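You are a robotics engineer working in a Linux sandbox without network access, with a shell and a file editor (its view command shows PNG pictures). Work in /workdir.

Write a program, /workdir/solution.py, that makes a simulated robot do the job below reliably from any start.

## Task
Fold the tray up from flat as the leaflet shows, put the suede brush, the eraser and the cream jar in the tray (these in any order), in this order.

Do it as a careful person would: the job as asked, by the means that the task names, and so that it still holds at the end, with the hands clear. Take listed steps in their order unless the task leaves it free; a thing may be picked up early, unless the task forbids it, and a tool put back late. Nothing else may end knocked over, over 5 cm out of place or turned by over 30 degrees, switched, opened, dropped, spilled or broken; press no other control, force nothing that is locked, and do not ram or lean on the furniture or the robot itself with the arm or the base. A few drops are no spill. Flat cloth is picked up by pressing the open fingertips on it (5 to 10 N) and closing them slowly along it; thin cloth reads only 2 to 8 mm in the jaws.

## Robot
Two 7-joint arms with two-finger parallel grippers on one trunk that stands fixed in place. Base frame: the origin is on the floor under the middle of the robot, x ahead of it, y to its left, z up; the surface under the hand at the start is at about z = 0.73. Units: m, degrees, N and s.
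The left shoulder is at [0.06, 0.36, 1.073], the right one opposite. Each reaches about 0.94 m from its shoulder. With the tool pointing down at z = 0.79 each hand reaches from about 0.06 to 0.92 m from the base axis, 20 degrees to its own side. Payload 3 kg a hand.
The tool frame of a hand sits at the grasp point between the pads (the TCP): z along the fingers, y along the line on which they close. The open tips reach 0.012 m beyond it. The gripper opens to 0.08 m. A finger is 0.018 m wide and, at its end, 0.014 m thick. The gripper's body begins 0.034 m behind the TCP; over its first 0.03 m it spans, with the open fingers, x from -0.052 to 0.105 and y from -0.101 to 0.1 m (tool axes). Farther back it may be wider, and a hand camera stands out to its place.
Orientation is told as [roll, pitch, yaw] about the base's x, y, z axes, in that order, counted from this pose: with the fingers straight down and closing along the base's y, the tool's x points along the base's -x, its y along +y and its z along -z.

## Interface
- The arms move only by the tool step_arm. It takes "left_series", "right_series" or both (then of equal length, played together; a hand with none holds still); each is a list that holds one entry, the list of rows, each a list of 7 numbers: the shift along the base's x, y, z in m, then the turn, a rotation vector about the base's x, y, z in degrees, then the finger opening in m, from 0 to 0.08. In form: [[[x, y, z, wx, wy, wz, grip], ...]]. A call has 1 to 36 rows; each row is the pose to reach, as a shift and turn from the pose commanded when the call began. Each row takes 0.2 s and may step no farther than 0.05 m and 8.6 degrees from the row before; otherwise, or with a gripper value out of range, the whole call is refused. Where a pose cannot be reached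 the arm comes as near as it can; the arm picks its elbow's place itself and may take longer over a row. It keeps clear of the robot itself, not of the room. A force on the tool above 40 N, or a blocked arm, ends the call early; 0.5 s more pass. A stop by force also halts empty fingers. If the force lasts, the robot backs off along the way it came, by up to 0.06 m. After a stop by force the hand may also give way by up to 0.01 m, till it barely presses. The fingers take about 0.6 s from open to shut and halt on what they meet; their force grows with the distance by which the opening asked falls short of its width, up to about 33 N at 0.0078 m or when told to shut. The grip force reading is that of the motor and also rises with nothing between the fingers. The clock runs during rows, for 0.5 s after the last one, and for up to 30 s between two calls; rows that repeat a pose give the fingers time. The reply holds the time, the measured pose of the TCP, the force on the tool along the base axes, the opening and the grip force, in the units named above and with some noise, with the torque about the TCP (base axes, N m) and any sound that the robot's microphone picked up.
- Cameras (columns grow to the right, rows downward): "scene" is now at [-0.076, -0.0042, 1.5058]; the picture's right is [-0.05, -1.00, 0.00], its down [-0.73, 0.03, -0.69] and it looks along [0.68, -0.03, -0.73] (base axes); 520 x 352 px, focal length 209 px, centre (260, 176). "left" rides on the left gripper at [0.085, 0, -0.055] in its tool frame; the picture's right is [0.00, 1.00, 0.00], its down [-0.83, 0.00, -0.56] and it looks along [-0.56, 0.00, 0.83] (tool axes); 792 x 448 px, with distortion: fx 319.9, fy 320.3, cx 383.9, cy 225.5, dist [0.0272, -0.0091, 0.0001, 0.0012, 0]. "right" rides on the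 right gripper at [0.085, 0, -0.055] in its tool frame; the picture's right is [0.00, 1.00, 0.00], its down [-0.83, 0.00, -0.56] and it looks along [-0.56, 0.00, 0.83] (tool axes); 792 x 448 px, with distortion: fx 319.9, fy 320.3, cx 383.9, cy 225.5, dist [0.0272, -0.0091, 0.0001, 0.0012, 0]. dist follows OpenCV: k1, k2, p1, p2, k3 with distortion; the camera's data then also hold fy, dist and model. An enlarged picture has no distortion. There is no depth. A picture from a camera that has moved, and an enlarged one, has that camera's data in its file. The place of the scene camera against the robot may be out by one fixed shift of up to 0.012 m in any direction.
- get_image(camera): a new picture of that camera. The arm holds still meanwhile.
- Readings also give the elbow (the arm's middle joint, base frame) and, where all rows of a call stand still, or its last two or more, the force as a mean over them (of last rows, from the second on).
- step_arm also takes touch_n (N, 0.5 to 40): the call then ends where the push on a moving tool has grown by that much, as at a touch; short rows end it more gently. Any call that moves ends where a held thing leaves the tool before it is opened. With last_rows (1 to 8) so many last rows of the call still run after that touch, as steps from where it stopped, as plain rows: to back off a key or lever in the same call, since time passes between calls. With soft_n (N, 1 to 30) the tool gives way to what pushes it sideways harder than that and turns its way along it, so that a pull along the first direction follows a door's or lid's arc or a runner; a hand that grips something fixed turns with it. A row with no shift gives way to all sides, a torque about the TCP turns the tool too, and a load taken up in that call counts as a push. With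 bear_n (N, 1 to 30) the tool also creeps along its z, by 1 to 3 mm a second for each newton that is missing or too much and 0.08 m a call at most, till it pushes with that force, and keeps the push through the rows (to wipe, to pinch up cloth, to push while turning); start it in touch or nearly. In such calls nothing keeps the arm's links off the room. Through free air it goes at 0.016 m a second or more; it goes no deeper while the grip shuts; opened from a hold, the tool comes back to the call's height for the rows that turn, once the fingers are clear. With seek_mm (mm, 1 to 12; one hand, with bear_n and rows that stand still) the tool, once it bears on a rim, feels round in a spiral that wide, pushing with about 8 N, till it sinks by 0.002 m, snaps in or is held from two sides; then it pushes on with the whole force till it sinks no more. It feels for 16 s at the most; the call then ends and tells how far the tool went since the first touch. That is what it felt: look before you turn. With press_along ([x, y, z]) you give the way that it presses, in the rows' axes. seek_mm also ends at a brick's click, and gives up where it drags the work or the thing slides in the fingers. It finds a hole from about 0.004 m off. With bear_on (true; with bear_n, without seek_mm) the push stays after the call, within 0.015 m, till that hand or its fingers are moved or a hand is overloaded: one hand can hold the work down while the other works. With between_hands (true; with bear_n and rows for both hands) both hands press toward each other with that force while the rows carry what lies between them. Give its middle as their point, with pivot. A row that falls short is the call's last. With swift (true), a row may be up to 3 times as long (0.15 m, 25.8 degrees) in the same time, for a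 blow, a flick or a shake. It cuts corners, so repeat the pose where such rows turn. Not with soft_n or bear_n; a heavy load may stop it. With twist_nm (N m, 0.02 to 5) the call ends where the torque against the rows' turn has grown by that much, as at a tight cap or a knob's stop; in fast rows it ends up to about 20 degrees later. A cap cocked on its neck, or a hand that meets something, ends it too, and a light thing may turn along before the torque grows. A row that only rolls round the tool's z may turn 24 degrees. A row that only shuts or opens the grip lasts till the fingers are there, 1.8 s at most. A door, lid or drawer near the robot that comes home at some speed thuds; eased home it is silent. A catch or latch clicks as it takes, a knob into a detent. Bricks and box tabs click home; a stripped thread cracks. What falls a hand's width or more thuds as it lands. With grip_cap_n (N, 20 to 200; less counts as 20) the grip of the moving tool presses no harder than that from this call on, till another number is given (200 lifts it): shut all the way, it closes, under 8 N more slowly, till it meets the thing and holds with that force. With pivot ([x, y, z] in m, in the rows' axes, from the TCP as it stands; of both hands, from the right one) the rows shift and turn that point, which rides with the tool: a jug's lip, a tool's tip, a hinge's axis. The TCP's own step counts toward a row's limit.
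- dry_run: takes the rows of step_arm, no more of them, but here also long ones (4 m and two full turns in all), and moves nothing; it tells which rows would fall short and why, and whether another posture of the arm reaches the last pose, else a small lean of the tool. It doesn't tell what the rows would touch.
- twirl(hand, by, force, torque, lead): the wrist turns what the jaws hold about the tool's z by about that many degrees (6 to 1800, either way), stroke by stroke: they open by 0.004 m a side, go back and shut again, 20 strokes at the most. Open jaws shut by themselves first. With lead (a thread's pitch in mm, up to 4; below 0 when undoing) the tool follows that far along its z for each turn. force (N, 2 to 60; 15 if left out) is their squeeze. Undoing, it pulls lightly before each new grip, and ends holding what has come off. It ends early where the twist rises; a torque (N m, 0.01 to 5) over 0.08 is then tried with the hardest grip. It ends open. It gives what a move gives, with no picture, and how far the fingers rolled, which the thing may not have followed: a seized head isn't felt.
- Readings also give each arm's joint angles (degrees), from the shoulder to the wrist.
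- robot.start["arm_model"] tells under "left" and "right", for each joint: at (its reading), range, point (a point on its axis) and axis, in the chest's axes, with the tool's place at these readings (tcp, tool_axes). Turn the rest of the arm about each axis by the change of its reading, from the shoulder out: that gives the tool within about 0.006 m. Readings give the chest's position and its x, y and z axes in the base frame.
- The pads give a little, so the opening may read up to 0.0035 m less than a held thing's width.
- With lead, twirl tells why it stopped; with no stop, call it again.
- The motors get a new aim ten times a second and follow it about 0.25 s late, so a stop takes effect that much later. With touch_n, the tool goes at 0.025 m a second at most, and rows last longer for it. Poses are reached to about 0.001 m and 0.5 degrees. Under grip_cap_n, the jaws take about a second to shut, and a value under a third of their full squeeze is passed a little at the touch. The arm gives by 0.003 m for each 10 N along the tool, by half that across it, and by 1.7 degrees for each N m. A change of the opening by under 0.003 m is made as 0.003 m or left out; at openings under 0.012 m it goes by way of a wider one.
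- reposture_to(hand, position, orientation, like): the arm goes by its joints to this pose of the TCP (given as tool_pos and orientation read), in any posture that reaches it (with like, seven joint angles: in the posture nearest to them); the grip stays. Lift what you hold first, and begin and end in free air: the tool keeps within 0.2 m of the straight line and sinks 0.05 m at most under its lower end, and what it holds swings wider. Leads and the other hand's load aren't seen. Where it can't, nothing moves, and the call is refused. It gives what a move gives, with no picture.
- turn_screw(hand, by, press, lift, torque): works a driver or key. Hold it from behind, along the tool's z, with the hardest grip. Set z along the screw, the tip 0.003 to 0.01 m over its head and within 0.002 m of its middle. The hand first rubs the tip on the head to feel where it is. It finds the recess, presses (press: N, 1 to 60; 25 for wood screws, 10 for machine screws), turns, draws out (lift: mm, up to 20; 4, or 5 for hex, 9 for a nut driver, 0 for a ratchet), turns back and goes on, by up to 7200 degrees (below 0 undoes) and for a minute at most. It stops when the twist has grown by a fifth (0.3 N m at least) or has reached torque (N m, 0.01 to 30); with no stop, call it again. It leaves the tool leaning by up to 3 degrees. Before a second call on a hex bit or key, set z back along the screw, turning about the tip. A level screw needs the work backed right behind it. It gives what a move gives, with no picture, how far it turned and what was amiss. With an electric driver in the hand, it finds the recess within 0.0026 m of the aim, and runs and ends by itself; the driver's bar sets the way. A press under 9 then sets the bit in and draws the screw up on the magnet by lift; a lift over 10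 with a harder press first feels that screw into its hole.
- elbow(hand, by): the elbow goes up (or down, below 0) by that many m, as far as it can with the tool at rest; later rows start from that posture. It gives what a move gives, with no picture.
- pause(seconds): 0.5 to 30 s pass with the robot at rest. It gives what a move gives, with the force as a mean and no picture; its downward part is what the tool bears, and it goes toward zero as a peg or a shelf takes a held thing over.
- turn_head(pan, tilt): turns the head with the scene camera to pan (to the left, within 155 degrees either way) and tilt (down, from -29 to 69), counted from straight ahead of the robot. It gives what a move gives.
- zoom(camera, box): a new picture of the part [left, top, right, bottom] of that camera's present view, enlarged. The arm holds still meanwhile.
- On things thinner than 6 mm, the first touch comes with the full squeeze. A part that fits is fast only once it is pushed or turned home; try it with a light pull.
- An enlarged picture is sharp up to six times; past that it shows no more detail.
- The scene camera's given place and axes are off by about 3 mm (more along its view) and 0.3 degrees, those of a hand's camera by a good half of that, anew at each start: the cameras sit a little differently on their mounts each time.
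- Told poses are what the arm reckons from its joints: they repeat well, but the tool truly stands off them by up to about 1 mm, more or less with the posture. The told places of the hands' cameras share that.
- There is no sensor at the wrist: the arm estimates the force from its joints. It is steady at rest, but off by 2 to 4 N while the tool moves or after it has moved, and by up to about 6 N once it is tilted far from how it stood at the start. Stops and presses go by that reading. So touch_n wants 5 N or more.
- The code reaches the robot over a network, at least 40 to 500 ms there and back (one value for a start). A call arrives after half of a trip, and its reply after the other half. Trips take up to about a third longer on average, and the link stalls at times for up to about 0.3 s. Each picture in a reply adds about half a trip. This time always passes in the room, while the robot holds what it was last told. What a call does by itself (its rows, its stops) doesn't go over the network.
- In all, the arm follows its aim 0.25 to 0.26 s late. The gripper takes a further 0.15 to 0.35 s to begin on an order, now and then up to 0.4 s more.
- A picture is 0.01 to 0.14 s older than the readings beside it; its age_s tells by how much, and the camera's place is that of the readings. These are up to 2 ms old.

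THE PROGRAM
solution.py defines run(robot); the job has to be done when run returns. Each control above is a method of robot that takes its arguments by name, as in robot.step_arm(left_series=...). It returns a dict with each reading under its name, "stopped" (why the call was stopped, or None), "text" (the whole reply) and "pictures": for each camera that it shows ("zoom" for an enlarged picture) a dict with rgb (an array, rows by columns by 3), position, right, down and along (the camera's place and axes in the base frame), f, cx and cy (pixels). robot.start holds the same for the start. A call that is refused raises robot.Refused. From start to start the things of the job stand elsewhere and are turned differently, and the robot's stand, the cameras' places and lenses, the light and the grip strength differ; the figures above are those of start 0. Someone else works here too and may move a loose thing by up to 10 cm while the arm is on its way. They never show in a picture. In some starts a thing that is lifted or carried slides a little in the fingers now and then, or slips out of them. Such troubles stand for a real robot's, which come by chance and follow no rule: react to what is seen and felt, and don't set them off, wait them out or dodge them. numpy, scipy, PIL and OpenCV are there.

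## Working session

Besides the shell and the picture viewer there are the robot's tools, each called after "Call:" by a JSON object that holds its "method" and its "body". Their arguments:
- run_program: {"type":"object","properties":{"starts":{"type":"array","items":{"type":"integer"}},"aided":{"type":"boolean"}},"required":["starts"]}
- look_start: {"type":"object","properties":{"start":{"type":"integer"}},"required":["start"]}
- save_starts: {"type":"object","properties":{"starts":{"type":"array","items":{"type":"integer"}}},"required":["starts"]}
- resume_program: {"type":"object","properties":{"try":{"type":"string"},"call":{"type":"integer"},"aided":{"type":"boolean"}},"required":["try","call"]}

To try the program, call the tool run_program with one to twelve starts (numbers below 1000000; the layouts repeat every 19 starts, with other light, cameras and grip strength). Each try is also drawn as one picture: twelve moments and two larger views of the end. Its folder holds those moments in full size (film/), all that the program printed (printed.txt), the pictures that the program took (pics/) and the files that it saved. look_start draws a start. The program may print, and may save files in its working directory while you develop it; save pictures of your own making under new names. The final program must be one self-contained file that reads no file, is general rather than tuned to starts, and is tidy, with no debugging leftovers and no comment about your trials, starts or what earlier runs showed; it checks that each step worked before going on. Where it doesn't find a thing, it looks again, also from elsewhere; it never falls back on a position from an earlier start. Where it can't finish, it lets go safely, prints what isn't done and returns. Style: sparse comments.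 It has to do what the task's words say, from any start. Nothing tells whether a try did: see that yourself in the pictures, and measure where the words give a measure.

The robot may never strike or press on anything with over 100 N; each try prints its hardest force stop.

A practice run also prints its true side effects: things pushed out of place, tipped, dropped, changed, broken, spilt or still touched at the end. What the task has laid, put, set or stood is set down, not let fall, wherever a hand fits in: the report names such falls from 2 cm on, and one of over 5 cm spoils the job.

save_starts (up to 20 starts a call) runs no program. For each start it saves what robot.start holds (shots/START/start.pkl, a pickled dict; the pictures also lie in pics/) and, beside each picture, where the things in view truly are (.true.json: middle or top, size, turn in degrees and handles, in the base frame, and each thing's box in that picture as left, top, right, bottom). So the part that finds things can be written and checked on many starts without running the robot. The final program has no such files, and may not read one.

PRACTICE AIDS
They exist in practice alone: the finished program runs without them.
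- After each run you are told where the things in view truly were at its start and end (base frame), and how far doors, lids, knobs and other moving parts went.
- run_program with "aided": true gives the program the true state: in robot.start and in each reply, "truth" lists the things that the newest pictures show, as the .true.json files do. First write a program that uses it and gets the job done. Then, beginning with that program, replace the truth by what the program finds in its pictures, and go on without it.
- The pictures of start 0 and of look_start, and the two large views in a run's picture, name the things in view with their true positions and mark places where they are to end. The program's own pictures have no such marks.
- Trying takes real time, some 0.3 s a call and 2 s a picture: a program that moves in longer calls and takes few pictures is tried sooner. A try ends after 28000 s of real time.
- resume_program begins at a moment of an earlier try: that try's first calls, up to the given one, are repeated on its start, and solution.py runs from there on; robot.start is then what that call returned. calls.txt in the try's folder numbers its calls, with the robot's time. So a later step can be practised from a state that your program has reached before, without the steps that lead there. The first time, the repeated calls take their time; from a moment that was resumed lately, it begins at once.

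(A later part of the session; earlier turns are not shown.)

```bash
cd /workdir; ls; wc -l src/*; cat dev/mk.sh; cat src/a_geom.py src/b_see.py
```

```text
dev
log.txt
pics
runs
shots
solution.py
src
start0
  153 src/a_geom.py
  225 src/b_see.py
  146 src/c_room.py
  138 src/d_arms.py
   96 src/e_poses.py
  514 src/g_job.py
   33 src/h_run.py
 1305 total
#!/bin/sh
# usage: mk.sh ['python settings'] [extra.py]  (dev build) | mk.sh final
cd /workdir
python3 -c "
import glob
open('solution.py','w').write('\n\n\n'.join(open(f).read().strip('\n') for f in sorted(glob.glob('src/*.py')))+'\n')"
if [ "$1" != final ]; then cat dev/hook.py $2 >> solution.py; printf '%s\n' "$1" >> solution.py; fi
python3 -c "import ast;ast.parse(open('solution.py').read())" && python3 -c "import solution"
"""Folds a flat card tray and puts the suede brush, the eraser and the cream jar in it.

The tray's sides are named by signs: sx is 1 for the far long wall and -1 for the near one, sy is 1 for the left end
and -1 for the right one.
"""
import re
from collections import namedtuple
from contextlib import suppress
from functools import partial
from itertools import product

import cv2
import numpy as np
from scipy import ndimage
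from scipy.optimize import minimize
from scipy.spatial.distance import cdist
from scipy.spatial.transform import Rotation

X, Y, Z = np.eye(3)
DOWN = np.diag([-1.0, 1.0, -1.0])
TABLE = 0.73
HANDS = {1: 'left', -1: 'right'}
SIDE = {'left': 1, 'right': -1}
SHOULDER = {'left': np.array([0.06, 0.36]), 'right': np.array([0.06, -0.36])}
# Joint angles of a parked arm; from these the left elbow comes to lean outward, clear of the right arm.
POSTURE = {'left': [-43, -10, 25, 140, 10, 50, -20], 'right': [15, -5, 15, 137, 0, 50, 30]}

# Gripper, along the tool's z from the TCP: the finger's end and the ledge at the pad's top.
TIP, LEDGE = 0.012, -0.006
FINGER, PAD, OPEN = 0.0145, 0.018, 0.08
CAMERA = (0.085, 0, -0.055)
# The hand and its wrist as balls: x, y, z in the tool's frame, and radius.
BALLS = np.array([(0, y, -0.07, 0.04) for y in (-0.07, -0.035, 0, 0.035, 0.07)]
                 + [(0, 0, z, 0.06) for z in (-0.14, -0.2, -0.26)]
                 + [(0.085, 0, -0.065, 0.025), (-0.035, 0, -0.06, 0.022)])

# Tray frame: X across the tray and away from the robot, Y along it to the left, Z up from the table.
CARD, FLUTE = 0.003, 0.0077
HALF_W, HALF_L = 0.0715, 0.113
WALL, END, STRIP = 0.058, 0.0585, 0.007
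EAR_Y, SLOT_Y, BLANK_L = 0.110, 0.1065, 0.237
INSIDE = np.array([0.070, 0.105])
RIM, BOARD = 0.0605, 0.01

Pose = namedtuple('Pose', 'p R grip')
Sighting = namedtuple('Sighting', 'frame base')

# How far the tray is folded: the angle of each long wall, the ends with their ears tucked in, the closed ends.
Shape = namedtuple('Shape', 'walls tucked closed')

# hold: the fingertips' height over the thing's foot. hue: weights on the channels of colours() under which the thing
# stands out from the table by more than levels. slot: its usual place and turn in the tray.
Item = namedtuple('Item', 'length width height hold hue levels slot')
ITEMS = {
    'suede brush': Item(0.116, 0.034, 0.030, 0.013, (1, -0.35, 0.03), (0.042, 0.055), (-0.015, 0.03, 90)),
    'eraser': Item(0.064, 0.026, 0.021, 0.010, (-0.3, 1, 0.1), (0.35, 0.5), (0.02, -0.055, 0)),
    'cream jar': Item(0.046, 0.046, 0.041, 0.018, (-1, 0.2, 0), (0.32, 0.45), (0.033, 0.04, 0)),
}


class Trouble(Exception):
    """A step did not go as it should."""


def sind(a):
    return np.sin(np.radians(a))


def cosd(a):
    return np.cos(np.radians(a))


def rot(v):
    return Rotation.from_rotvec(np.asarray(v, float), degrees=True).as_matrix()


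def rotvec(R):
    return Rotation.from_matrix(R).as_rotvec(degrees=True)


def wrap(a):
    return (a + 90) % 180 - 90


def steps(a, b, by):
    return np.linspace(a, b, max(1, int(np.ceil(abs(b - a) / by))) + 1)


def tool(cam, pitch=0.0, out=Z, roll=0.0):
    """Fingers down with the camera on side cam; the top leans by pitch toward cam and by roll toward out."""
    upright = np.column_stack([cam, np.cross(-Z, cam), -Z])
    return rot(roll * np.cross(Z, out)) @ rot(pitch * np.cross(Z, cam)) @ upright


def heading(R):
    """How far the hand is turned about the vertical from having its camera toward the robot."""
    return np.degrees(np.arctan2(-R[1, 0], -R[0, 0]))


def finger(R, out):
    """Sign, along the tool's y, of the finger on side out."""
    return np.sign(out @ R[:, 1])


def touch(p, R, grip, at=(0, 0, TIP)):
    """The pose that brings the tool's point at to p."""
    return Pose(np.asarray(p, float) - R @ np.asarray(at, float), R, grip)


def shift(pose, by):
    return pose._replace(p=pose.p + by)


def level(pose, z):
    return shift(pose, (z - pose.p[2]) * Z)


def eye(p, pitch=-15):
    """The pose that has the hand's camera at p; with a pitch of -34 it looks straight down."""
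    return touch(p, tool(-X, pitch), OPEN, CAMERA)


class Frame:
    """A place and a turn on the table."""

    def __init__(self, x, y, yaw=0.0):
        self.origin = np.array([x, y, TABLE])
        self.yaw = yaw
        c, s = cosd(yaw), sind(yaw)
        self.R = np.array([[c, -s, 0], [s, c, 0], [0, 0, 1]])

    def point(self, p):
        return self.origin + np.asarray(p, float) @ self.R.T

    def local(self, p):
        return (p - self.origin) @ self.R

    def place(self, pose):
        return Pose(self.point(pose.p), self.R @ pose.R, pose.grip)

    def relative(self, pose):
        return Pose(self.local(pose.p), self.R.T @ pose.R, pose.grip)

    def moved(self, dx=0.0, dy=0.0, turn=0.0):
        return Frame(self.origin[0] + dx, self.origin[1] + dy, self.yaw + turn)

    def toward(self, other, part):
        """The frame that lies part of the way to other; part may be given for x, y and yaw each."""
        return self.moved(*np.multiply(part, [*(other.origin - self.origin)[:2], other.yaw - self.yaw]))

    def off(self, other):
        """How far apart two frames are, with a turn counted at the radius of the tray's ends."""
        return np.linalg.norm(other.origin - self.origin) + HALF_L * np.radians(abs(other.yaw - self.yaw))
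def project(cam, points):
    q = np.asarray(points, float) - cam['position']
    depth = q @ cam['along']
    x, y = (q @ cam[axis] / np.maximum(depth, 1e-3) for axis in ('right', 'down'))
    r2 = np.minimum(x * x + y * y, 3.0)
    if cam.get('dist') is not None:
        k1, k2, p1, p2, k3 = cam['dist']
        s = 1 + r2 * (k1 + r2 * (k2 + r2 * k3))
        x, y = x * s + 2 * p1 * x * y + p2 * (r2 + 2 * x * x), y * s + p1 * (r2 + 2 * y * y) + 2 * p2 * x * y
    pixels = np.stack([cam['f'] * x + cam['cx'], cam.get('fy', cam['f']) * y + cam['cy']], -1)
    return np.where((depth > 0.02)[..., None], np.clip(pixels, -99, 9999), -99)


def sample(cam, image, points, outside=0.0):
    """The image's values at a list or a grid of points in the room."""
    if points.ndim == 2:
        return sample(cam, image, points[None], outside)[0]
    return cv2.remap(image, project(cam, points).astype(np.float32), None, cv2.INTER_LINEAR, borderValue=[outside] * 3)


def grid(xs, ys, z):
    return np.stack(np.broadcast_arrays(xs[:, None], ys[None], z), -1)


def white_balance(cam, pose):
    """Gains on red, green and blue that make the hand's own fingers grey."""
    on_fingers = [(PAD / 2, side * (pose.grip / 2 + y), z)
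                  for side in (1, -1) for y in steps(0.006, 0.012, 0.001) for z in steps(-0.023, -0.016, 0.001)]
    grey = np.median(sample(cam, np.float32(cam['rgb']), pose.p + np.array(on_fingers) @ pose.R.T), axis=0) + 1
    return np.clip(grey.mean() / grey, 0.8, 1.25)


def warmth(rgb):
    """High for wood and card, low for grey, black and white."""
    return (rgb[..., 0] - rgb[..., 2]) / (rgb.sum(-1) + 12)


def dark_lines(cam):
    """How much darker than its brown surroundings each thin line is: slots, slits and fluted edges."""
    rgb = cv2.GaussianBlur(cam['rgb'], (0, 0), 0.7)
    size = int(cam['f'] * 0.005 / max(cam['position'][2] - TABLE, 0.1)) * 2 + 3
    around = cv2.morphologyEx(rgb, cv2.MORPH_CLOSE, cv2.getStructuringElement(cv2.MORPH_ELLIPSE, (size, size)))
    depth = np.log((around.mean(-1) + 4) / (rgb.mean(-1) + 4))
    return np.clip((depth - 0.05) / 0.35, 0, 1) * (warmth(around) > 0.08)


def colours(cam):
    """log(R/G), log(G/B) and log(G) of each pixel."""
    r, g, b = np.log(cv2.GaussianBlur(cam['rgb'], (0, 0), 1.2) + 3).transpose(2, 0, 1)
    return np.dstack([r - g, g - b, g])


def line(a, b):
    return np.linspace(a, b, max(2, int(np.linalg.norm(np.subtract(b, a)) / 0.002) + 1))


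def wall_point(sx, angle, r, y=0.0):
    return np.array([sx * (HALF_W + r * cosd(angle)), y, CARD / 2 + r * sind(angle)])


def rim(sx, angle):
    return line(wall_point(sx, angle, WALL, -0.108), wall_point(sx, angle, WALL, 0.108))


def ear_top(sx, sy, wall, angle, start=0.02):
    hinge = wall_point(sx, wall, WALL - 0.002, sy * EAR_Y)
    along = np.array([-sx * sind(angle), sy * cosd(angle), 0])
    return line(hinge + start * along, hinge + 0.044 * along)


def landmarks(shape, rim_weight):
    """Points on the tray and their weights: over 0 where it shows a dark line, under 0 where it is plain."""
    marks = []
    for sx, wall in shape.walls.items():
        if wall > 60:
            marks.append((rim(sx, wall), 0.8 if shape.closed else rim_weight))
        for sy in (1, -1):
            def mark(weight, x0, x1, y0, y1, z=CARD):
                marks.append((line((sx * x0, sy * y0, z), (sx * x1, sy * y1, z)), weight))

            if sy in shape.closed:
                x, y = INSIDE
                for inward, weight in ((0, 0.6), (0.008, -0.4)):
                    mark(weight, 0.001, x - inward, y - inward, y - inward)
                    mark(weight, x - inward, x - inward, 0.001, y - inward)
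                for z in (0.02, 0.04, RIM):
                    mark(2.0, x - 0.001, x, y, y + 0.001, z)
                mark(-0.6, HALF_W, HALF_W, 0.119, 0.14, RIM)
                continue
            for y in (SLOT_Y - 0.001, SLOT_Y + 0.001):
                mark(1.0, 0.0235, 0.0515, y, y)
            for x in (0.0115, 0.054):
                mark(-0.6, x, x + 0.01, SLOT_Y, SLOT_Y)
            mark(-0.6, 0.0235, 0.0515, 0.098, 0.098)
            if wall < 10:
                mark(1.0, 0.0737, 0.0737, 0.11, 0.169)
                mark(-0.6, 0.08, 0.08, 0.13, 0.16)
            if sy in shape.tucked:
                marks.append((ear_top(sx, sy, 90, 90, 0.004), 1.0))
    weights = np.concatenate([[weight] * len(points) for points, weight in marks])
    return np.vstack([points for points, _ in marks]), weights


def search(cam, lines, marks, weights, near, radius, turn):
    """The frame within radius and turn of near at which the marks match best."""
    cell, half = 0.002, 105
    n = int(radius / cell)
    xs, ys = near.origin[:2, None] + np.arange(-n - half, n + half + 1) * cell
    heights = np.round(marks[:, 2], 3)
    layers = [(heights == z, cv2.GaussianBlur(sample(cam, lines, grid(xs, ys, TABLE + z)), (0, 0), 0.8))
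              for z in np.unique(heights)]
    best = (-np.inf, near)
    for yaw in steps(-turn, turn, 1.5):
        cells = np.rint(marks @ near.moved(turn=yaw).R.T / cell).astype(int) + half
        score = 0
        for rows, flat in layers:
            kernel = np.zeros((2 * half + 1,) * 2, np.float32)
            np.add.at(kernel, (cells[rows, 0], cells[rows, 1]), weights[rows])
            score = score + cv2.matchTemplate(flat, kernel, cv2.TM_CCORR)
        i, j = np.unravel_index(np.argmax(score), score.shape)
        if score[i, j] > best[0]:
            best = (score[i, j], near.moved((i - n) * cell, (j - n) * cell, yaw))
    return best[1]


def find_tray(cam, near, shape, radius, turn):
    """The tray's frame and the length, in m, of the landmarks that bear it out on its weaker side."""
    lines = dark_lines(cam)
    rough = search(cam, lines, *landmarks(shape, 0.35), near, radius, turn)
    marks, weights = landmarks(shape, 0.03)
    smooth = cv2.GaussianBlur(lines, (0, 0), 1.2)

    def shifted(v):
        return rough.moved(v[0] / 1000, v[1] / 1000, v[2] / 2)

    fit = minimize(lambda v: -weights @ sample(cam, smooth, shifted(v).point(marks)), np.zeros(3),
                   method='Nelder-Mead', options={'initial_simplex': np.vstack([np.eye(3) * 2, -np.ones(3)])})
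    frame = shifted(fit.x)
    support = 0.002 * weights * sample(cam, smooth, frame.point(marks))
    return frame.moved(turn=wrap(frame.yaw) - frame.yaw), min(support[sx * marks[:, 0] > 0].sum() for sx in (1, -1))


def flutes(cam, grey, a, b):
    """How plainly the zigzag of a cut edge shows between a and b, taken three flutes at a time."""
    length = np.linalg.norm(b - a)
    phase = np.arange(36 * int(length / FLUTE / 3)) / 12
    points = a + np.outer(phase * FLUTE / length, b - a)
    across = 0.0007 * np.cross((b - a) / length, Z)
    wave = np.nan_to_num(sample(cam, grey, points + across, np.nan) - sample(cam, grey, points - across, np.nan))
    return np.median(abs((wave * np.exp(2j * np.pi * phase)).reshape(-1, 36).mean(1)))


def best_angle(cam, tray, edge, angles, least):
    """The angle at which edge(angle) looks most like a cut edge, or None."""
    grey = np.log(cam['rgb'].mean(-1) + 4)
    seen = [flutes(cam, grey, *tray.point(edge(angle))[[0, -1]]) for angle in angles]
    return angles[np.argmax(seen)] if max(seen) > least else None


def flap_shade(cam, tray, sy):
    """How bright the place is where an end flap lies while it is flat, against the whole picture."""
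    grey = np.log(cv2.GaussianBlur(cam['rgb'].mean(-1), (0, 0), 2) + 4)
    place = grid(steps(-0.06, 0.06, 0.004), sy * steps(0.13, 0.23, 0.004), CARD)
    return sample(cam, grey - np.median(grey), tray.point(place))


def table_colour(cam):
    return np.median(colours(cam)[warmth(cam['rgb']) > 0.12], axis=0)


def disc(size):
    return cv2.getStructuringElement(cv2.MORPH_ELLIPSE, (size, size))


def blobs(cam, mask, z):
    """The frames, lengths and widths of a mask's patches that lie wholly in the picture, taken to be at height z."""
    cell = 0.001
    xs, ys = cam['position'][:2, None] + np.arange(-0.36, 0.36, cell)
    mask = mask.astype(np.float32)
    flat = np.uint8(sample(cam, mask, grid(xs, ys, TABLE + z)) > 0.5)
    for operation, size in ((cv2.MORPH_OPEN, 3), (cv2.MORPH_CLOSE, 7), (cv2.MORPH_OPEN, 9)):
        flat = cv2.morphologyEx(flat, operation, disc(size))
    for blob in cv2.findContours(flat, cv2.RETR_EXTERNAL, cv2.CHAIN_APPROX_SIMPLE)[0]:
        (j, i), (width, length), angle = cv2.minAreaRect(blob)
        frame = Frame(xs[0] + cell * i, ys[0] + cell * j, wrap(90 * (width > length) - angle))
        around = np.column_stack([xs[blob[:, 0, 1]], ys[blob[:, 0, 0]], np.full(len(blob), TABLE + z)])
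        pixels = project(cam, around)
        if np.all((pixels > 4) & (pixels < np.array(mask.shape[::-1]) - 5)):
            yield frame, cell * max(length, width), cell * min(length, width)


def underside(cam, colour, name):
    """A mask of what may be a thing on its back: the brush shows its bristles, the others are white."""
    if name == 'suede brush':
        return cv2.GaussianBlur(dark_lines(cam), (0, 0), 0.003 * cam['f'] / (cam['position'][2] - TABLE - 0.03)) > 0.5
    return (colour[..., 0] < -0.1) & (colour[..., 1] < -0.17) & (colour[..., 2] > 0.15)


def find_item(cam, colour, name, allowed, tumbled):
    """Where a thing lies, with its length along the frame's X, or None. colour is taken less that of the table."""
    item = ITEMS[name]
    z = BOARD + 0.7 * item.height

    def best(masks, lengths, widths):
        finds = [(abs(length - item.length) + abs(width - item.width), frame)
                 for mask in masks for frame, length, width in blobs(cam, mask, z)
                 if lengths[0] < length / item.length < lengths[1] and widths[0] < width / item.width < widths[1]
                 and allowed(frame.origin)]
        return min(finds, key=lambda find: find[0], default=(0, None))[1]

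    likeness = cv2.GaussianBlur(colour @ np.float32(item.hue), (0, 0), 1.2)
    likeness[(colour[..., 2] < -1.5) | (likeness > 4 * max(item.levels))] = 0
    frame = best([likeness > least for least in item.levels], (0.6, 1.6), (0.4, 1.9))
    if frame and name == 'eraser':
        # Only its sleeve is yellow.
        ends = sample(cam, colour, frame.point([(-0.031, 0, z), (0.031, 0, z)]))
        whiteness = ends[:, 2] - ends[:, 1]
        frame = Frame(*frame.point((0.008 * np.sign(whiteness[1] - whiteness[0]), 0, 0))[:2], frame.yaw)
    if not frame and tumbled:
        frame = best([underside(cam, colour, name) | (likeness > max(item.levels))], (0.8, 1.4), (0.75, 1.4))
    if not frame:
        return None
    beside = grid(steps(-0.4, 0.4, 0.1) * item.length, np.array([-1, 1]) * (item.width / 2 + 0.014), BOARD)
    on_board = np.mean(sample(cam, colour, frame.point(beside))[..., 1] < -0.18) > 0.45
    return Sighting(frame, BOARD * on_board)
```

```bash
cd /workdir; cat dev/u11.py; echo ------; cat dev/u13.py; echo -----; cat dev/x1.py; echo ----; cat dev/hook.py
```

```text
import os; os.environ['OMP_NUM_THREADS']='1'
from u10 import *
import solution as S
cv2.setNumThreads(1)
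def axes(c): return np.column_stack([c['right'],c['down'],c['along']])
def nudged(c,by): return {**c,'position':c['position']+axes(c)@by}
def calib(pair,deep):
    best=None
    for d in (steps(-0.014,0.014,0.002) if deep else [0]):
        finds=[find_tray(nudged(c,[0,0,d]),Frame(*p['near']),Shape(p['walls'],p['tucked'],p['closed']),0.03,6) for p,c in pair]
        s=finds[0][1]+finds[1][1]
        if best is None or s>best[0]: best=(s,d,finds)
    s,d,((a,e1),(b,e2))=best
    e=np.linalg.solve((axes(pair[0][1])-axes(pair[1][1]))[:2,:2],(a.origin-b.origin)[:2])
    return np.array([*-e,d]),round(e1,3),round(e2,3)
def one(run):
    L=list(balanced(run)); out={}
    for hand in ('left','right'):
        P=[(p,c) for p,c in L if c['hand']==hand and p.get('radius')==0.03][-2:]
        if len(P)<2: return run,None
        out[hand]=[calib(P,0),calib(P,1),P[1][0]['n']]
    return run,out
if __name__=='__main__':
    from multiprocessing import Pool
    runs=[d[5:] for d in sorted(glob.glob('runs/057_*')+glob.glob('runs/050_*')+glob.glob('runs/047_*'))]
    R=dict(Pool(os.cpu_count()).map(one,runs)); pickle.dump(R,open('dev/calib.pkl','wb'))
    for r,o in R.items():
        if o: print(r[4:],*[(h[0],np.round(v[0][0][:2]*1000).astype(int).tolist(),np.round(v[1][0]*1000).astype(int).tolist(),float(min(v[0][1:])),float(min(v[1][1:]))) for h,v in o.items()])
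------
from u11 import *
C=pickle.load(open('dev/calib.pkl','rb'))
base=S.landmarks
def variant(rw,foot,corner,earfoot):
    def lm(shape,w):
        P,W=base(shape,rw if shape.tucked else w); P=[P];W=[W]
        for sx in (1,-1):
            for sy in shape.tucked-shape.closed:
                def mark(weight, x0, x1, y0, y1, z=CARD):
                    if weight: l=line((sx * x0, sy * y0, z), (sx * x1, sy * y1, z)); P.append(l); W.append(np.full(len(l),weight))
                x,y=0.070,0.1085
                for inward, weight in ((0, 0.6), (0.008, -0.4)):
                    mark(weight*foot, x - inward, x - inward, 0.001, y - inward)
                    mark(weight*earfoot, 0.001, x - inward, y - inward, y - inward)
                for z in (0.02,0.04,RIM): mark(corner, x - 0.001, x, y, y + 0.001, z)
        return np.vstack(P),np.concatenate(W)
    return lm
V=[(0.4,0,0,0),(0.4,1,0,0),(0.4,1,2,0),(0.8,1,2,0),(0.8,1,2,1),(0.03,1,2,0)]
def one(run):
    out=[]
    for p,c in balanced(run):
        if p.get('radius')!=0.12 or not p['tucked'] or len(p['closed'])==2: continue
        t=true(p)
        if not t: continue
        shape=Shape(p['walls'],p['tucked'],p['closed'])
        for v in V:
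            S.landmarks=variant(*v)
            f,e=find_tray(nudged(c,C[run][c['hand']][1][0]),t.moved(0.003,0.003,1),shape,0.02,3)
            out.append((run,p['n'],(len(p['tucked']),len(p['closed'])),v,*(t.local(f.origin)[:2]*1000),f.yaw-t.yaw,e))
    return out
if __name__=='__main__':
    from multiprocessing import Pool
    rows=sum(Pool(2).map(one,[r for r in C if C[r] and r!='050_start35']),[]); pickle.dump(rows,open('dev/err.pkl','wb'))
    for stage in sorted({r[2] for r in rows}):
        for v in V:
            A=np.array([r[4:] for r in rows if r[2]==stage and r[3]==v])
            print(stage,v,len(A),'mean',A[:,:3].mean(0).round(1),'sd',A[:,:3].std(0).round(2),'max',abs(A[:,:3]).max(0).round(1),'q',np.percentile(A[:,3],[0,5,50]).round(3))
-----
def _tr(r, s, ways, *a, **k):
    T = _S['T']
    log('       ', *['%s %s t%s' % (n[5:], T[n]['centre'], T[n].get('tilt', T[n].get('now'))) for n in ('tray', 'tray right inner wall', 'tray left inner wall') if n in T], [T[n].get('handles') for n in ('tray right inner wall',) if n in T])
_wrap(Arms, 'move', _tr)
def x1(robot):
    job = Job(robot); job.walls.update({1: 90, -1: 90}); job.tucked |= {1, -1}
    _S['verbose'] = True
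    job.tray = Frame(0.636, 0.160, -9.8); job.holder = 'left'
    job.arms.aim['left'] = job.arms.aim['left']._replace(grip=0.0)
    go = job.go
    def go2(*a, **k):
        go(*a, **k); robot.get_image(camera='right'); robot.get_image(camera='left')
    job.go = go2
    job.hook_flap(-1)
----


# ---- dev overlay ----
import pickle as _pk, traceback as _tb, time as _time
_S = dict(n=0, T={}, job=None, pics=[], t=0, verbose=0)
def log(*a):
    with open('log.txt', 'a') as f: print(*a, file=f)
def _true():
    t = _S['T'].get('tray')
    return Frame(*t['centre'][:2], wrap(t['yaw'] - 90)) if t else None
def _angles():
    T = _S['T']; t = T.get('tray')
    if not t: return ''
    swap = {'l': 'r', 'r': 'l', 'f': 'b', 'b': 'f'} if sind(t['yaw']) > 0 else {}
    out = {}
    for n, v in T.items():
        if 'now' in v and abs(v['now']) > 2.5:
            k = ''.join(swap.get(w[0], w[0]) if w in ('left', 'right', 'front', 'back') else w[0] for w in n.split()[1:])
            out[k] = v['now']
    return ' '.join('%s=%.0f' % kv for kv in sorted(out.items()))
class _Robot:
    def __init__(s, r):
        s.r = r; s.start = r.start; s.Refused = r.Refused; s.note(r.start)
    def note(s, r):
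        for t in r.get('truth') or []: _S['T'][t['name']] = t
        _S['t'] = r.get('time', _S['t'])
    def __getattr__(s, name):
        def call(**kw):
            r = getattr(s.r, name)(**kw); _S['n'] += 1; s.note(r)
            if 'left_joint angles' in r: _S.setdefault('J', []).append((_S['n'], _S.get('step'), {h: (r[h + '_joint angles'], r[h + '_tool_pos'], r[h + '_orientation'], r[h + '_wrist_force'], r[h + '_elbow']) for h in ('left', 'right')}))
            if name in ('reposture_to', 'elbow'): log('  #%d' % _S['n'], name, kw['hand'], np.round(r[kw['hand'] + '_joint angles']))
            if r.get('stopped'): log('  #%d STOP' % _S['n'], r['stopped'].replace('(the readings are from after the stop)', '').replace('; the commanded pose is now the measured one', '').replace('the force on the tool passed its limit at', 'FORCE'))
            for l in r['text'].split('\n'):
                if 'out of reach' in l or 'heard' in l: log('  #%d' % _S['n'], l[:200])
            if name in ('get_image', 'zoom'):
                for c in r['pictures'].values():
                    c['n'] = _S['n']
                    _S['pics'].append(dict(n=_S['n'], cam={k: v for k, v in c.items() if k != 'rgb'}, truth=r.get('truth')))
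            return r
        return call
def _wrap(owner, name, after=None, before=None):
    f = getattr(owner, name) if not isinstance(owner, dict) else owner[name]
    def g(*a, **k):
        if before: before(*a, **k)
        r = f(*a, **k)
        if after: after(r, *a, **k)
        return r
    if isinstance(owner, dict): owner[name] = g
    else: setattr(owner, name, g)
def _fmt(f): return '(%.3f %.3f %.1f)' % (*f.origin[:2], f.yaw)
def _found(r, cam, near, shape, radius, turn):
    t = _true(); f, q = r
    if _S['pics']: _S['pics'][-1].update(near=(*near.origin[:2], near.yaw), walls=dict(shape.walls), closed=set(shape.closed), tucked=set(shape.tucked), radius=radius, turn=turn)
    err = ' err %s %.1f' % (np.round(t.local(f.origin)[:2] * 1000).astype(int), f.yaw - t.yaw) if t else ''
    log('  #%d find r%.2f %s q%.3f%s | %s' % (cam.get('n', 0), radius, _fmt(f), q, err, _angles()))
_wrap(globals(), 'find_tray', _found)
_fl = []
_wrap(globals(), 'flutes', lambda r, *a: _fl.append(r))
_wrap(globals(), 'best_angle', lambda r, *a: log('     angle', r, 'amp %.3f med %.3f' % (max(_fl), np.median(_fl))), lambda *a: _fl.clear())
_wrap(Room, 'spot', lambda r, s, *a: log('  spot', _fmt(r), 'edge', _fmt(s.edge)))
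def _moved(r, s, ways, *a, **k):
    if _S['verbose'] and _S['job'].tray:
        t = _true() or _S['job'].tray
        log('    #%d' % _S['n'], *['%s%s F%s w%.0f' % (h[0], np.round(t.local(s.pose(h).p + TIP * s.pose(h).R[:, 2]) * 1000).astype(int), np.round(s.reading[h + '_wrist_force']).astype(int), s.pose(h).grip * 1000) for h in ways], '|', _angles(), _fmt(t))
_wrap(Arms, 'move', _moved)
_wrap(Arms, 'wait', lambda r, s, t: log('    #%d dwelt' % _S['n'], _angles()))
_wrap(Job, '__init__', lambda r, s, *a: _S.update(job=s))
_wrap(Job, 'calibrate', lambda r, s, h: log('  calib', h, np.round(s.arms.camera_shift[h] * 1000, 1)))
def _item(r, cam, colour, name, allowed, tumbled):
    t = _S['T'].get(name)
    if r:
        f = Frame(*t['centre'][:2], t['yaw']) if t else r.frame
        log('  #%d %s %s base %.2f err %s %.0f' % (cam.get('n', 0), name, _fmt(r.frame), r.base, np.round(f.local(r.frame.origin)[:2] * 1000).astype(int), wrap(r.frame.yaw - f.yaw)), t and (t['centre'][2], t.get('tilt')))
_wrap(globals(), 'find_item', _item)
_wrap(Job, 'choose_grasp', lambda r, s, n: log('  grasp', np.round(r.p, 3), 'heading %.0f' % heading(r.R), 'tilt %.0f' % np.degrees(np.arccos(-r.R[2, 2])), r.grip))
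_wrap(Job, 'choose_slot', lambda r, s, *a: log('  slot', np.round(r.p, 3), 'heading %.0f' % heading(r.R)))
def items_only(robot):
    job = Job(robot); job.walls.update({1: 90, -1: 90}); job.closed |= {1, -1}
    job.survey()
    log(attempt(job, job.fetch_tray))
    for name in ITEMS: log(attempt(job, job.put, name))
class _Done(Exception): pass
def _step(name):
    f = getattr(Job, name)
    def g(s, *a):
        log('#%d t=%.0f == %s %s' % (_S['n'], _S['t'], name, a))
        if (name, *a) == STOP_AT: raise _Done
        _S['verbose'] = name in VERBOSE; _S['step'] = (name, *a)
        try: return f(s, *a)
        except Exception as e:
            log('  #%d TROUBLE' % _S['n'], repr(e)[:160], '|', _angles())
            if STRICT: raise _Done
            raise
    setattr(Job, name, g)
for _n in ('survey', 'prepare', 'long_wall', 'ears', 'end_wall', 'fetch_tray', 'put', 'check'):
    if hasattr(Job, _n): _step(_n)
STOP_AT = None; VERBOSE = (); STRICT = False; MAIN = run
def run(robot):
    t0 = _time.process_time()
    try: MAIN(_Robot(robot))
    except _Done: pass
    except Exception: log(_tb.format_exc())
    log('#%d t=%.0f cpu=%.0f END' % (_S['n'], _S['t'], _time.process_time() - t0), _angles())
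    _pk.dump(_S['pics'], open('pics.pkl', 'wb')); _pk.dump(_S.get('J'), open('joints.pkl', 'wb'))
    if _S['job'] and _S['job'].room: np.save('height.npy', _S['job'].room.height.astype(np.float16))
```

```bash
cd /workdir; cat src/c_room.py src/d_arms.py src/e_poses.py
```

```text
def hand_points(pose):
    """Points on the outside of a hand and its wrist."""
    points = [(x, side * (pose.grip / 2 + thick), z) for x in (-PAD / 2, 0, PAD / 2) for side in (-1, 1)
              for thick, z in ((0, TIP), (FINGER, TIP), (0.021, -0.015), (0.027, -0.024))]
    points += [(x, y, z) for x in (-0.03, 0.03) for y in (-0.1, -0.05, 0, 0.05, 0.1) for z in (-0.034, -0.11)]
    points += [(0.105, 0, -0.047), (0.105, 0, -0.09), (-0.052, 0, -0.044)]
    points += [(x, y, z) for x in (-0.05, 0.05) for y in (-0.05, 0.05) for z in (-0.2, -0.3)]
    return pose.p + np.array(points) @ pose.R.T


def wrist(pose):
    return pose.p - 0.21 * pose.R[:, 2]


def stretch(hand, pose):
    """How far the wrist lies outside the ring in which the arm works easily.

    Fingers that point away from the shoulder need more distance, or the wrist straightens and flips over.
    """
    out = wrist(pose)[:2] - SHOULDER[hand]
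    r = np.linalg.norm(out)
    return max(0.0, r - 0.74, 0.34 - r, 0.22 + 0.6 * pose.R[:2, 2] @ out / r - r)


def apart(one, other):
    """The gap between two hands."""
    a, b = (pose.p + BALLS[:, :3] @ pose.R.T for pose in (one, other))
    return (cdist(a, b) - BALLS[:, 3] - BALLS[:, 3, None]).min()


def outline(half_w, y0, y1):
    return grid(steps(-half_w, half_w, 0.02), steps(y0, y1, 0.02), 0.0).reshape(-1, 3)


def footprint(name, frame):
    """Points round the foot of a thing."""
    item = ITEMS[name]
    if name == 'cream jar':
        return frame.point([(item.width / 2 * cosd(a), item.width / 2 * sind(a), CARD) for a in steps(0, 360, 20)])
    return frame.point(outline(item.length / 2, -item.width / 2, item.width / 2))


def gap(points, frame, half, top):
    """How far points stay from a box that stands on the table."""
    p = frame.local(points)
    return np.maximum(np.max(abs(p[:, :2]) - half, axis=1), p[:, 2] - top).min()


def gap_to_items(points, seen):
    return min([gap(points, frame, np.array(ITEMS[name][:2]) / 2, base + ITEMS[name].height)
                for name, (frame, base) in seen.items()], default=1.0)


def awkward(hand, pose):
    """A cost for a pose near the end of the arm's reach or of its wrist's turn."""
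    x, y = wrist(pose)[:2] - SHOULDER[hand]
    twist = abs(heading(pose.R) - np.degrees(np.arctan2(y, x)))
    return 10 * max(0.0, stretch(hand, pose) - 0.02) ** 2 + 0.002 * max(0.0, twist - 135) + 2e-6 * twist


def large(mask, cells):
    labels, _ = ndimage.label(mask)
    return (mask > 0) & (np.bincount(labels.ravel())[labels] > cells)


class Room:
    """The table's near edge and how high things stand on the table."""
    CELL = 0.004
    XS, YS = np.arange(0.2, 1.1, CELL), np.arange(-0.7, 0.9, CELL)

    def __init__(self, pictures):
        cells = grid(self.XS, self.YS, TABLE)
        views = [sample(cam, cv2.GaussianBlur(cam['rgb'], (0, 0), 1), cells) for cam in pictures]
        wood, bright = np.zeros(cells.shape[:2], bool), np.zeros(cells.shape[:2], np.uint8)
        for rgb in views:
            warm = warmth(rgb)
            if np.mean(warm > 0.12) < 0.02:
                continue
            brown = cv2.morphologyEx(np.uint8(warm > 0.55 * np.median(warm[warm > 0.12])), cv2.MORPH_OPEN, disc(5))
            wood |= large(brown, 0.02 / self.CELL ** 2)
            bright |= rgb[..., 2] > 1.4 * np.median(rgb[..., 2][warm > 0.12])
        self.edge = self.near_edge(wood)
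        self.span = self.YS[wood.any(0)][[0, -1]]
        blocked = ~wood & (self.edge.local(cells)[..., 0] > 0.02)
        blocked = cv2.morphologyEx(np.uint8(blocked), cv2.MORPH_OPEN, disc(3))
        paper = cv2.morphologyEx(cv2.morphologyEx(bright, cv2.MORPH_CLOSE, disc(5)) & blocked, cv2.MORPH_OPEN, disc(9))
        paper = ndimage.binary_dilation(large(paper, 0.006 / self.CELL ** 2), iterations=20, mask=blocked)
        behind = np.cumsum(np.maximum.accumulate(paper, 0), 0) * self.CELL
        # The leaflet leans back; anything else is taken to be as high as the things on the board.
        self.leaflet = np.minimum(2 * behind, 0.3) * blocked
        self.height = np.maximum(self.leaflet, 0.055 * blocked)

    def near_edge(self, wood):
        deep = ndimage.binary_opening(wood, np.ones((12, 1)))
        columns = deep.any(0)
        if columns.sum() * self.CELL < 0.5:
            raise Trouble('the table is not in view')
        x, y = self.XS[deep.argmax(0)][columns] - self.CELL / 2, self.YS[columns]
        lines = [(x0, slope) for slope in steps(-0.3, 0.3, 0.01) for x0 in np.unique(np.round(x - slope * y, 3))]
        x0, slope = max(lines, key=lambda v: np.sum(abs(x - v[0] - v[1] * y) < self.CELL))
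        on = abs(x - x0 - slope * y) < 1.5 * self.CELL
        if on.sum() * self.CELL < 0.35:
            raise Trouble("the table's edge is not in view")
        slope, x0 = np.polyfit(y[on], x[on], 1)
        return Frame(x0, 0.0, -np.degrees(np.arctan(slope)))

    def crowding(self, height, margin=0.03):
        """A function that tells how deep points lie in things, or how near they come to them."""
        size = 2 * int(margin / 2 / self.CELL) + 1
        soft = cv2.blur(cv2.dilate(height.astype(np.float32), disc(size)), (size, size))
        hard = cv2.dilate(height.astype(np.float32), disc(3))

        def depth(points):
            i = np.clip((points[:, 0] - self.XS[0]) / self.CELL, 0, len(self.XS) - 1).astype(int)
            j = np.clip((points[:, 1] - self.YS[0]) / self.CELL, 0, len(self.YS) - 1).astype(int)
            z = np.maximum(points[:, 2] - TABLE, 0)
            return max(0.0, (soft[i, j] - z).max()) / 4 + max(0.0, (hard[i, j] - z).max())
        return depth

    def spot(self, now, depths, yaws, shape, poses):
        """The best place for the tray to work on it with the given poses of each hand."""
        depth = self.crowding(self.height)
        points = np.vstack([shape] + [hand_points(pose) for hand in poses for pose in poses[hand]])

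        def cost(frame):
            far = sum(max(stretch(hand, frame.place(pose)) for pose in poses[hand]) ** 2 for hand in poses)
            return depth(frame.point(points)) + 10 * far + 0.01 * now.off(frame)

        frames = [Frame(*self.edge.point((x, y, 0))[:2], self.edge.yaw + yaw)
                  for x in depths for y in steps(-0.2, 0.5, 0.02) for yaw in yaws]
        return min(frames, key=cost)

    def way(self, now, goal, shape):
        """Frames on a free way to goal. Card under two fingers turns only as it slides, so a turn wants a long way."""
        depth = self.crowding(self.height, 0.02)
        turn = goal.yaw - now.yaw
        ways = []
        for x, y in ((0.5, 0.5), (1, 0), (1, 1), (0, 1)):
            for aside in steps(-0.12, 0.12, 0.02):
                via = now.toward(goal, (x, y, 0)).moved(dy=aside)
                first, second = (np.linalg.norm(via.origin - end.origin) for end in (now, goal))
                via = via.moved(turn=turn * first / (first + second + 1e-6))
                frames = [a.toward(b, t) for a, b in ((now, via), (via, goal)) for t in steps(0.1, 1, 0.1)]
                cost = np.mean([depth(frame.point(shape)) for frame in frames])
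                ways.append((cost + 0.02 * abs(first + second - 0.009 * abs(turn)), [via, goal]))
        return min(ways, key=lambda way: way[0])[1]
def fill(start, way, step, turn):
    """The poses of way with so many between them that no row is longer than step and turn."""
    rows = []
    for pose in way:
        spin = rotvec(pose.R @ start.R.T)
        count = int(np.ceil(max(np.linalg.norm(pose.p - start.p) / step, np.linalg.norm(spin) / turn, 0.5) - 1e-6))
        for t in np.arange(1, count + 1) / count:
            rows.append(Pose(start.p + t * (pose.p - start.p), rot(t * spin) @ start.R,
                             start.grip + t * (pose.grip - start.grip)))
        start = pose
    return rows


def closest(left, right):
    """The least gap between the hands as they go through these rows together."""
    count = max(len(left), len(right))
    return min(apart(a, b) for a, b in zip(left + left[-1:] * count, right + right[-1:] * count))


def rows_done(text, count):
    """How many rows had run before the one that a reply complains of."""
    return int((re.findall(r'row (\d+)', text) or [count])[0]) - 1


class Arms:
    """Moves the hands through poses in the base frame and keeps what the robot last told."""

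    def __init__(self, robot):
        self.robot = robot
        self.reading = robot.start if 'left_tool_pos' in robot.start else robot.pause(seconds=0.5)
        self.aim = {hand: self.pose(hand) for hand in SHOULDER}
        self.camera_shift = {hand: np.zeros(3) for hand in SHOULDER}
        self.gains = {}
        self.clicks = 0

    def pose(self, hand):
        R = Rotation.from_euler('xyz', self.reading[hand + '_orientation'], degrees=True).as_matrix() @ DOWN
        return Pose(np.array(self.reading[hand + '_tool_pos']), R, self.reading[hand + '_gripper_width'])

    def push(self, hand):
        return self.reading[hand + '_wrist_force'][2]

    def picture(self, hand):
        cam = dict(self.robot.get_image(camera=hand)['pictures'][hand])
        if hand not in self.gains:
            self.gains[hand] = white_balance(cam, self.pose(hand))
        cam['rgb'] = np.float32(cam['rgb'] * self.gains[hand])
        cam['position'] = cam['position'] + self.pose(hand).R @ self.camera_shift[hand]
        return cam

    def note(self, reply):
        self.reading = reply
        self.clicks += sum(sounds.count('click') for sounds in re.findall('heard:.*', reply['text']))

    def wait(self, seconds):
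        self.note(self.robot.pause(seconds=seconds))

    def sync(self, hand):
        self.aim[hand] = self.pose(hand)._replace(grip=self.aim[hand].grip)

    def row(self, hand, pose):
        aim = self.aim[hand]
        return [float(v) for v in (*(pose.p - aim.p), *rotvec(pose.R @ aim.R.T), np.clip(pose.grip, 0, OPEN))]

    def move(self, ways, step=0.04, turn=8.0, holding=False, leeway=0.012, **options):
        """Takes each hand through its poses. Card that springs off a finger reads as a lost load, unless holding."""
        swings = 3
        while any(ways.values()):
            rows = {hand: fill(self.aim[hand], way, step, turn) for hand, way in ways.items() if way}
            count = min(36, max(map(len, rows.values())))
            sent = {hand: (way + way[-1:] * count)[:count] for hand, way in rows.items()}
            series = {hand + '_series': [[self.row(hand, pose) for pose in way]] for hand, way in sent.items()}
            self.note(self.robot.step_arm(**series, **options))
            stopped, short = self.reading['stopped'], ''.join(re.findall('out of reach.*', self.reading['text']))
            for hand, way in sent.items():
                self.aim[hand] = way[-1]
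                if stopped or short or 'bear_n' in options:
                    self.sync(hand)
            if stopped:
                if holding or 'held thing left' not in stopped:
                    raise Trouble(stopped)
                count = max(1, rows_done(stopped, count))
            elif 'other arm' in short and swings:
                swings, count = swings - 1, rows_done(short, count)
                self.swing_out()
            elif short and any(np.linalg.norm(way[-1].p - self.aim[hand].p) > leeway for hand, way in sent.items()):
                raise Trouble('a pose is out of reach')
            ways = {hand: way[count:] for hand, way in rows.items()}

    def swing_out(self):
        """Turns the left elbow away from the right arm; a lower elbow leans farther to the side that it is on."""
        reach, elbow = np.array([wrist(self.pose('left')), self.reading['left_elbow']])[:, :2] - SHOULDER['left']
        outward = reach[0] * elbow[1] > reach[1] * elbow[0]
        self.note(self.robot.elbow(hand='left', by=-0.015 if outward else 0.04))

    def pass_by(self, ways, **options):
        """Moves both hands together, or one after the other where that keeps them farther apart."""
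        left, right = ([self.aim[hand]] + fill(self.aim[hand], ways[hand], 0.04, 8) for hand in ('left', 'right'))
        plans = [(closest(left, right), ['left right']),
                 (closest(left, right[:1] * len(left) + right), ['left', 'right']),
                 (closest(left[:1] * len(right) + left, right), ['right', 'left'])]
        for hands in max(plans, key=lambda plan: min(round(plan[0], 3), 0.03))[1]:
            self.move({hand: ways[hand] for hand in hands.split()}, **options)

    def reposture(self, hand, pose):
        """Undoes what the first and third joint have turned against each other, and a flip of the wrist."""
        q, like = self.reading[hand + '_joint angles'], POSTURE[hand]
        if abs(q[0] - q[2] - like[0] + like[2]) > 18 or abs(q[4]) > 60:
            angles = Rotation.from_matrix(pose.R @ DOWN).as_euler('xyz', degrees=True).tolist()
            with suppress(self.robot.Refused):
                self.note(self.robot.reposture_to(hand=hand, position=pose.p.tolist(), orientation=angles, like=like))
                self.sync(hand)

    def lower(self, hand, pose, **options):
        """Goes to pose or to the first touch; returns how far above pose the hand has stopped."""
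        try:
            self.move({hand: [pose]}, step=0.004, touch_n=8, **options)
        except Trouble as trouble:
            if 'as was asked' not in str(trouble):
                raise
        return self.pose(hand).p[2] - pose.p[2]

    def grip(self, hand, opening, **options):
        self.move({hand: [self.aim[hand]._replace(grip=opening)] * 2}, **options)

    def press(self, hand, force, **options):
        for tries_left in (2, 1, 0):
            try:
                return self.move({hand: [self.aim[hand]] * 5}, bear_n=force, press_along=[0, 0, -1], **options)
            except Trouble:
                if not tries_left:
                    raise

    def rise(self, hand, z):
        """Straight up out of any contact; a press has left the commanded pose below the measured one."""
        top = level(self.aim[hand], max(TABLE + z, self.aim[hand].p[2] + 0.03))
        self.move({hand: [shift(self.aim[hand], 0.012 * Z), top, top]})
        self.sync(hand)
def drag_pose(z):
    """Two fingers on the left end flap, a panel small enough to be turned by them."""
    return touch((0.012, HALF_L + END / 2, z), tool(Y), OPEN)


def seesaw_pose(z):
    """Two fingers on the near wall, where it overhangs the table."""
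    return touch((-0.117, -0.055, z), tool(-X, 12), OPEN)


def floor_pose(sx, z):
    """One finger on the floor and one on the end flap, at the other end from the hand that folds long wall sx."""
    x, pitch = (-0.005, 12) if sx > 0 else (0.003, -6)
    return touch((x, -sx * 0.08, z), tool(-X, pitch), OPEN)


def hook_pose(sx, angle):
    """The outer finger under long wall sx: at first with the ledge of its pad, then with its tip."""
    R = tool(sx * Y, np.interp(angle, [55, 90], [8, 18]), sx * X, np.clip(90 - angle, 0, 25))
    r, along = 0.052, LEDGE
    if angle > 65:
        r, along = np.interp(angle, [65, 75, 90, 150], [0.035, 0.047, 0.046, 0.038]), 0.011
    under = np.array([sx * sind(angle), 0, -cosd(angle)]) * CARD / 2
    grip = np.interp(angle, [92, 130], [OPEN, 0.058])
    return touch(wall_point(sx, angle, r, sx * 0.068) + under, R, grip, (0, finger(R, sx * X) * grip / 2, along))


def pinch_pose(sy, z=0.036, grip=0.0):
    """The near wall between the fingers, at the other end from sy."""
    return touch((-HALF_W, -sy * 0.06, z), tool(-sy * Y, 15), grip)


def ear_pose(sx, sy, angle, clear=0.0):
    """The inner finger on an ear; once that is inside the tray, the outer finger backs the long wall."""
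    R = tool(sy * Y, 12)
    along = np.array([-sx * sind(angle), sy * cosd(angle), 0])
    normal = np.array([sx * cosd(angle), sy * sind(angle), 0])
    hinge = np.array([sx * HALF_W, sy * EAR_Y, 0.036])
    p = hinge + (0.052 if angle <= 90 else 0.0375) * along + (CARD / 2 + clear) * normal
    if angle <= 90:
        grip, back = np.interp(angle, [-20, 50], [0.02, 0.07]), FINGER
    else:
        grip, back = HALF_W + CARD / 2 - abs(p[0]) + np.interp(angle, [105, 130], [0.012, 0.001]), 0
    return touch(p, R, grip, (-PAD / 2, -finger(R, sx * X) * (grip / 2 + back), 0.011))


def flap_point(sy, angle, r):
    """A point on the outside of the inner wall when the end flap is bent by angle in all, and the normal there."""
    def along(a):
        return np.array([0, sy * cosd(a), sind(a)])

    outer = np.interp(angle, [0, 20, 65, 110, 150], [0, 10, 40, 66, 90])
    strip = outer + min(angle - outer - 5 * (angle > 20), 95)
    p = np.array([0, sy * HALF_L, CARD / 2]) + END * along(outer) + STRIP * along(strip) + r * along(angle)
    return p + CARD / 2 * along(angle - 90), along(angle - 90)


def tip_on(p, normal, R, grip, side):
    return touch(p + normal * FINGER / 2 * abs(normal @ R[:, 1]), R, grip, (0, side * (grip + FINGER) / 2, TIP))


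def curl_pose(sy, angle):
    """The outer finger under the end flap."""
    R = tool(-X, 0, sy * Y, np.interp(angle, [110, 170], [25, 12]))
    side, grip = finger(R, sy * Y), np.interp(angle, [100, 170], [0.07, 0.02])
    if angle <= 65:
        return touch(flap_point(sy, angle, 0.0505)[0], R, grip, (0, side * grip / 2, LEDGE))
    return tip_on(*flap_point(sy, angle, np.interp(angle, [65, 90, 150], [0.033, 0.04, 0.043])), R, grip, side)


def roll_pose(sy, angle):
    """The inner finger rolls the flap over while the outer one comes to back the end wall."""
    roll = np.interp(angle, [190, 238], [20, -12])
    R = tool(-X, 0, sy * Y, roll)
    side, (p, normal) = -finger(R, sy * Y), flap_point(sy, angle, 0.044)
    inner = sy * (tip_on(p, normal, R, 0, side).p + TIP * R[:, 2])[1]
    room = HALF_L + CARD / 2 + np.interp(angle, [170, 200], [0.02, 0.0]) - inner
    grip = 0.065 if angle < 170 else min(0.065, room / cosd(roll) + PAD * max(0, -sind(roll)))
    return tip_on(p, normal, R, grip, side)


def squeeze_pose(sy, grip):
    """Both end walls between the fingers; the hand rights itself as it shuts, which lifts the tabs over the floor."""
    R = tool(-X, 0, sy * Y, np.interp(grip, [0.01, 0.013, 0.021, 0.025, 0.029], [0, -2, -8, -11, -12]))
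    return touch((0, sy * (HALF_L + CARD / 2), 0.045), R, grip, (0, finger(R, sy * Y) * max(grip, 0.01) / 2, LEDGE))


def palm_pose(sy, z):
    """The gripper's body on top of the end wall."""
    return touch((0, sy * 0.109, z), tool(-X), 0.03)


def view_pose(y, turn=0.0, height=0.265):
    """A look from above the tray's point y, with the hand turned about it."""
    pose, spin = eye((-0.05, 0, height + 0.0003 * abs(turn)), -19 - abs(turn) / 7), rot(turn * Z)
    return Pose(y * Y + spin @ pose.p, spin @ pose.R, OPEN)
```

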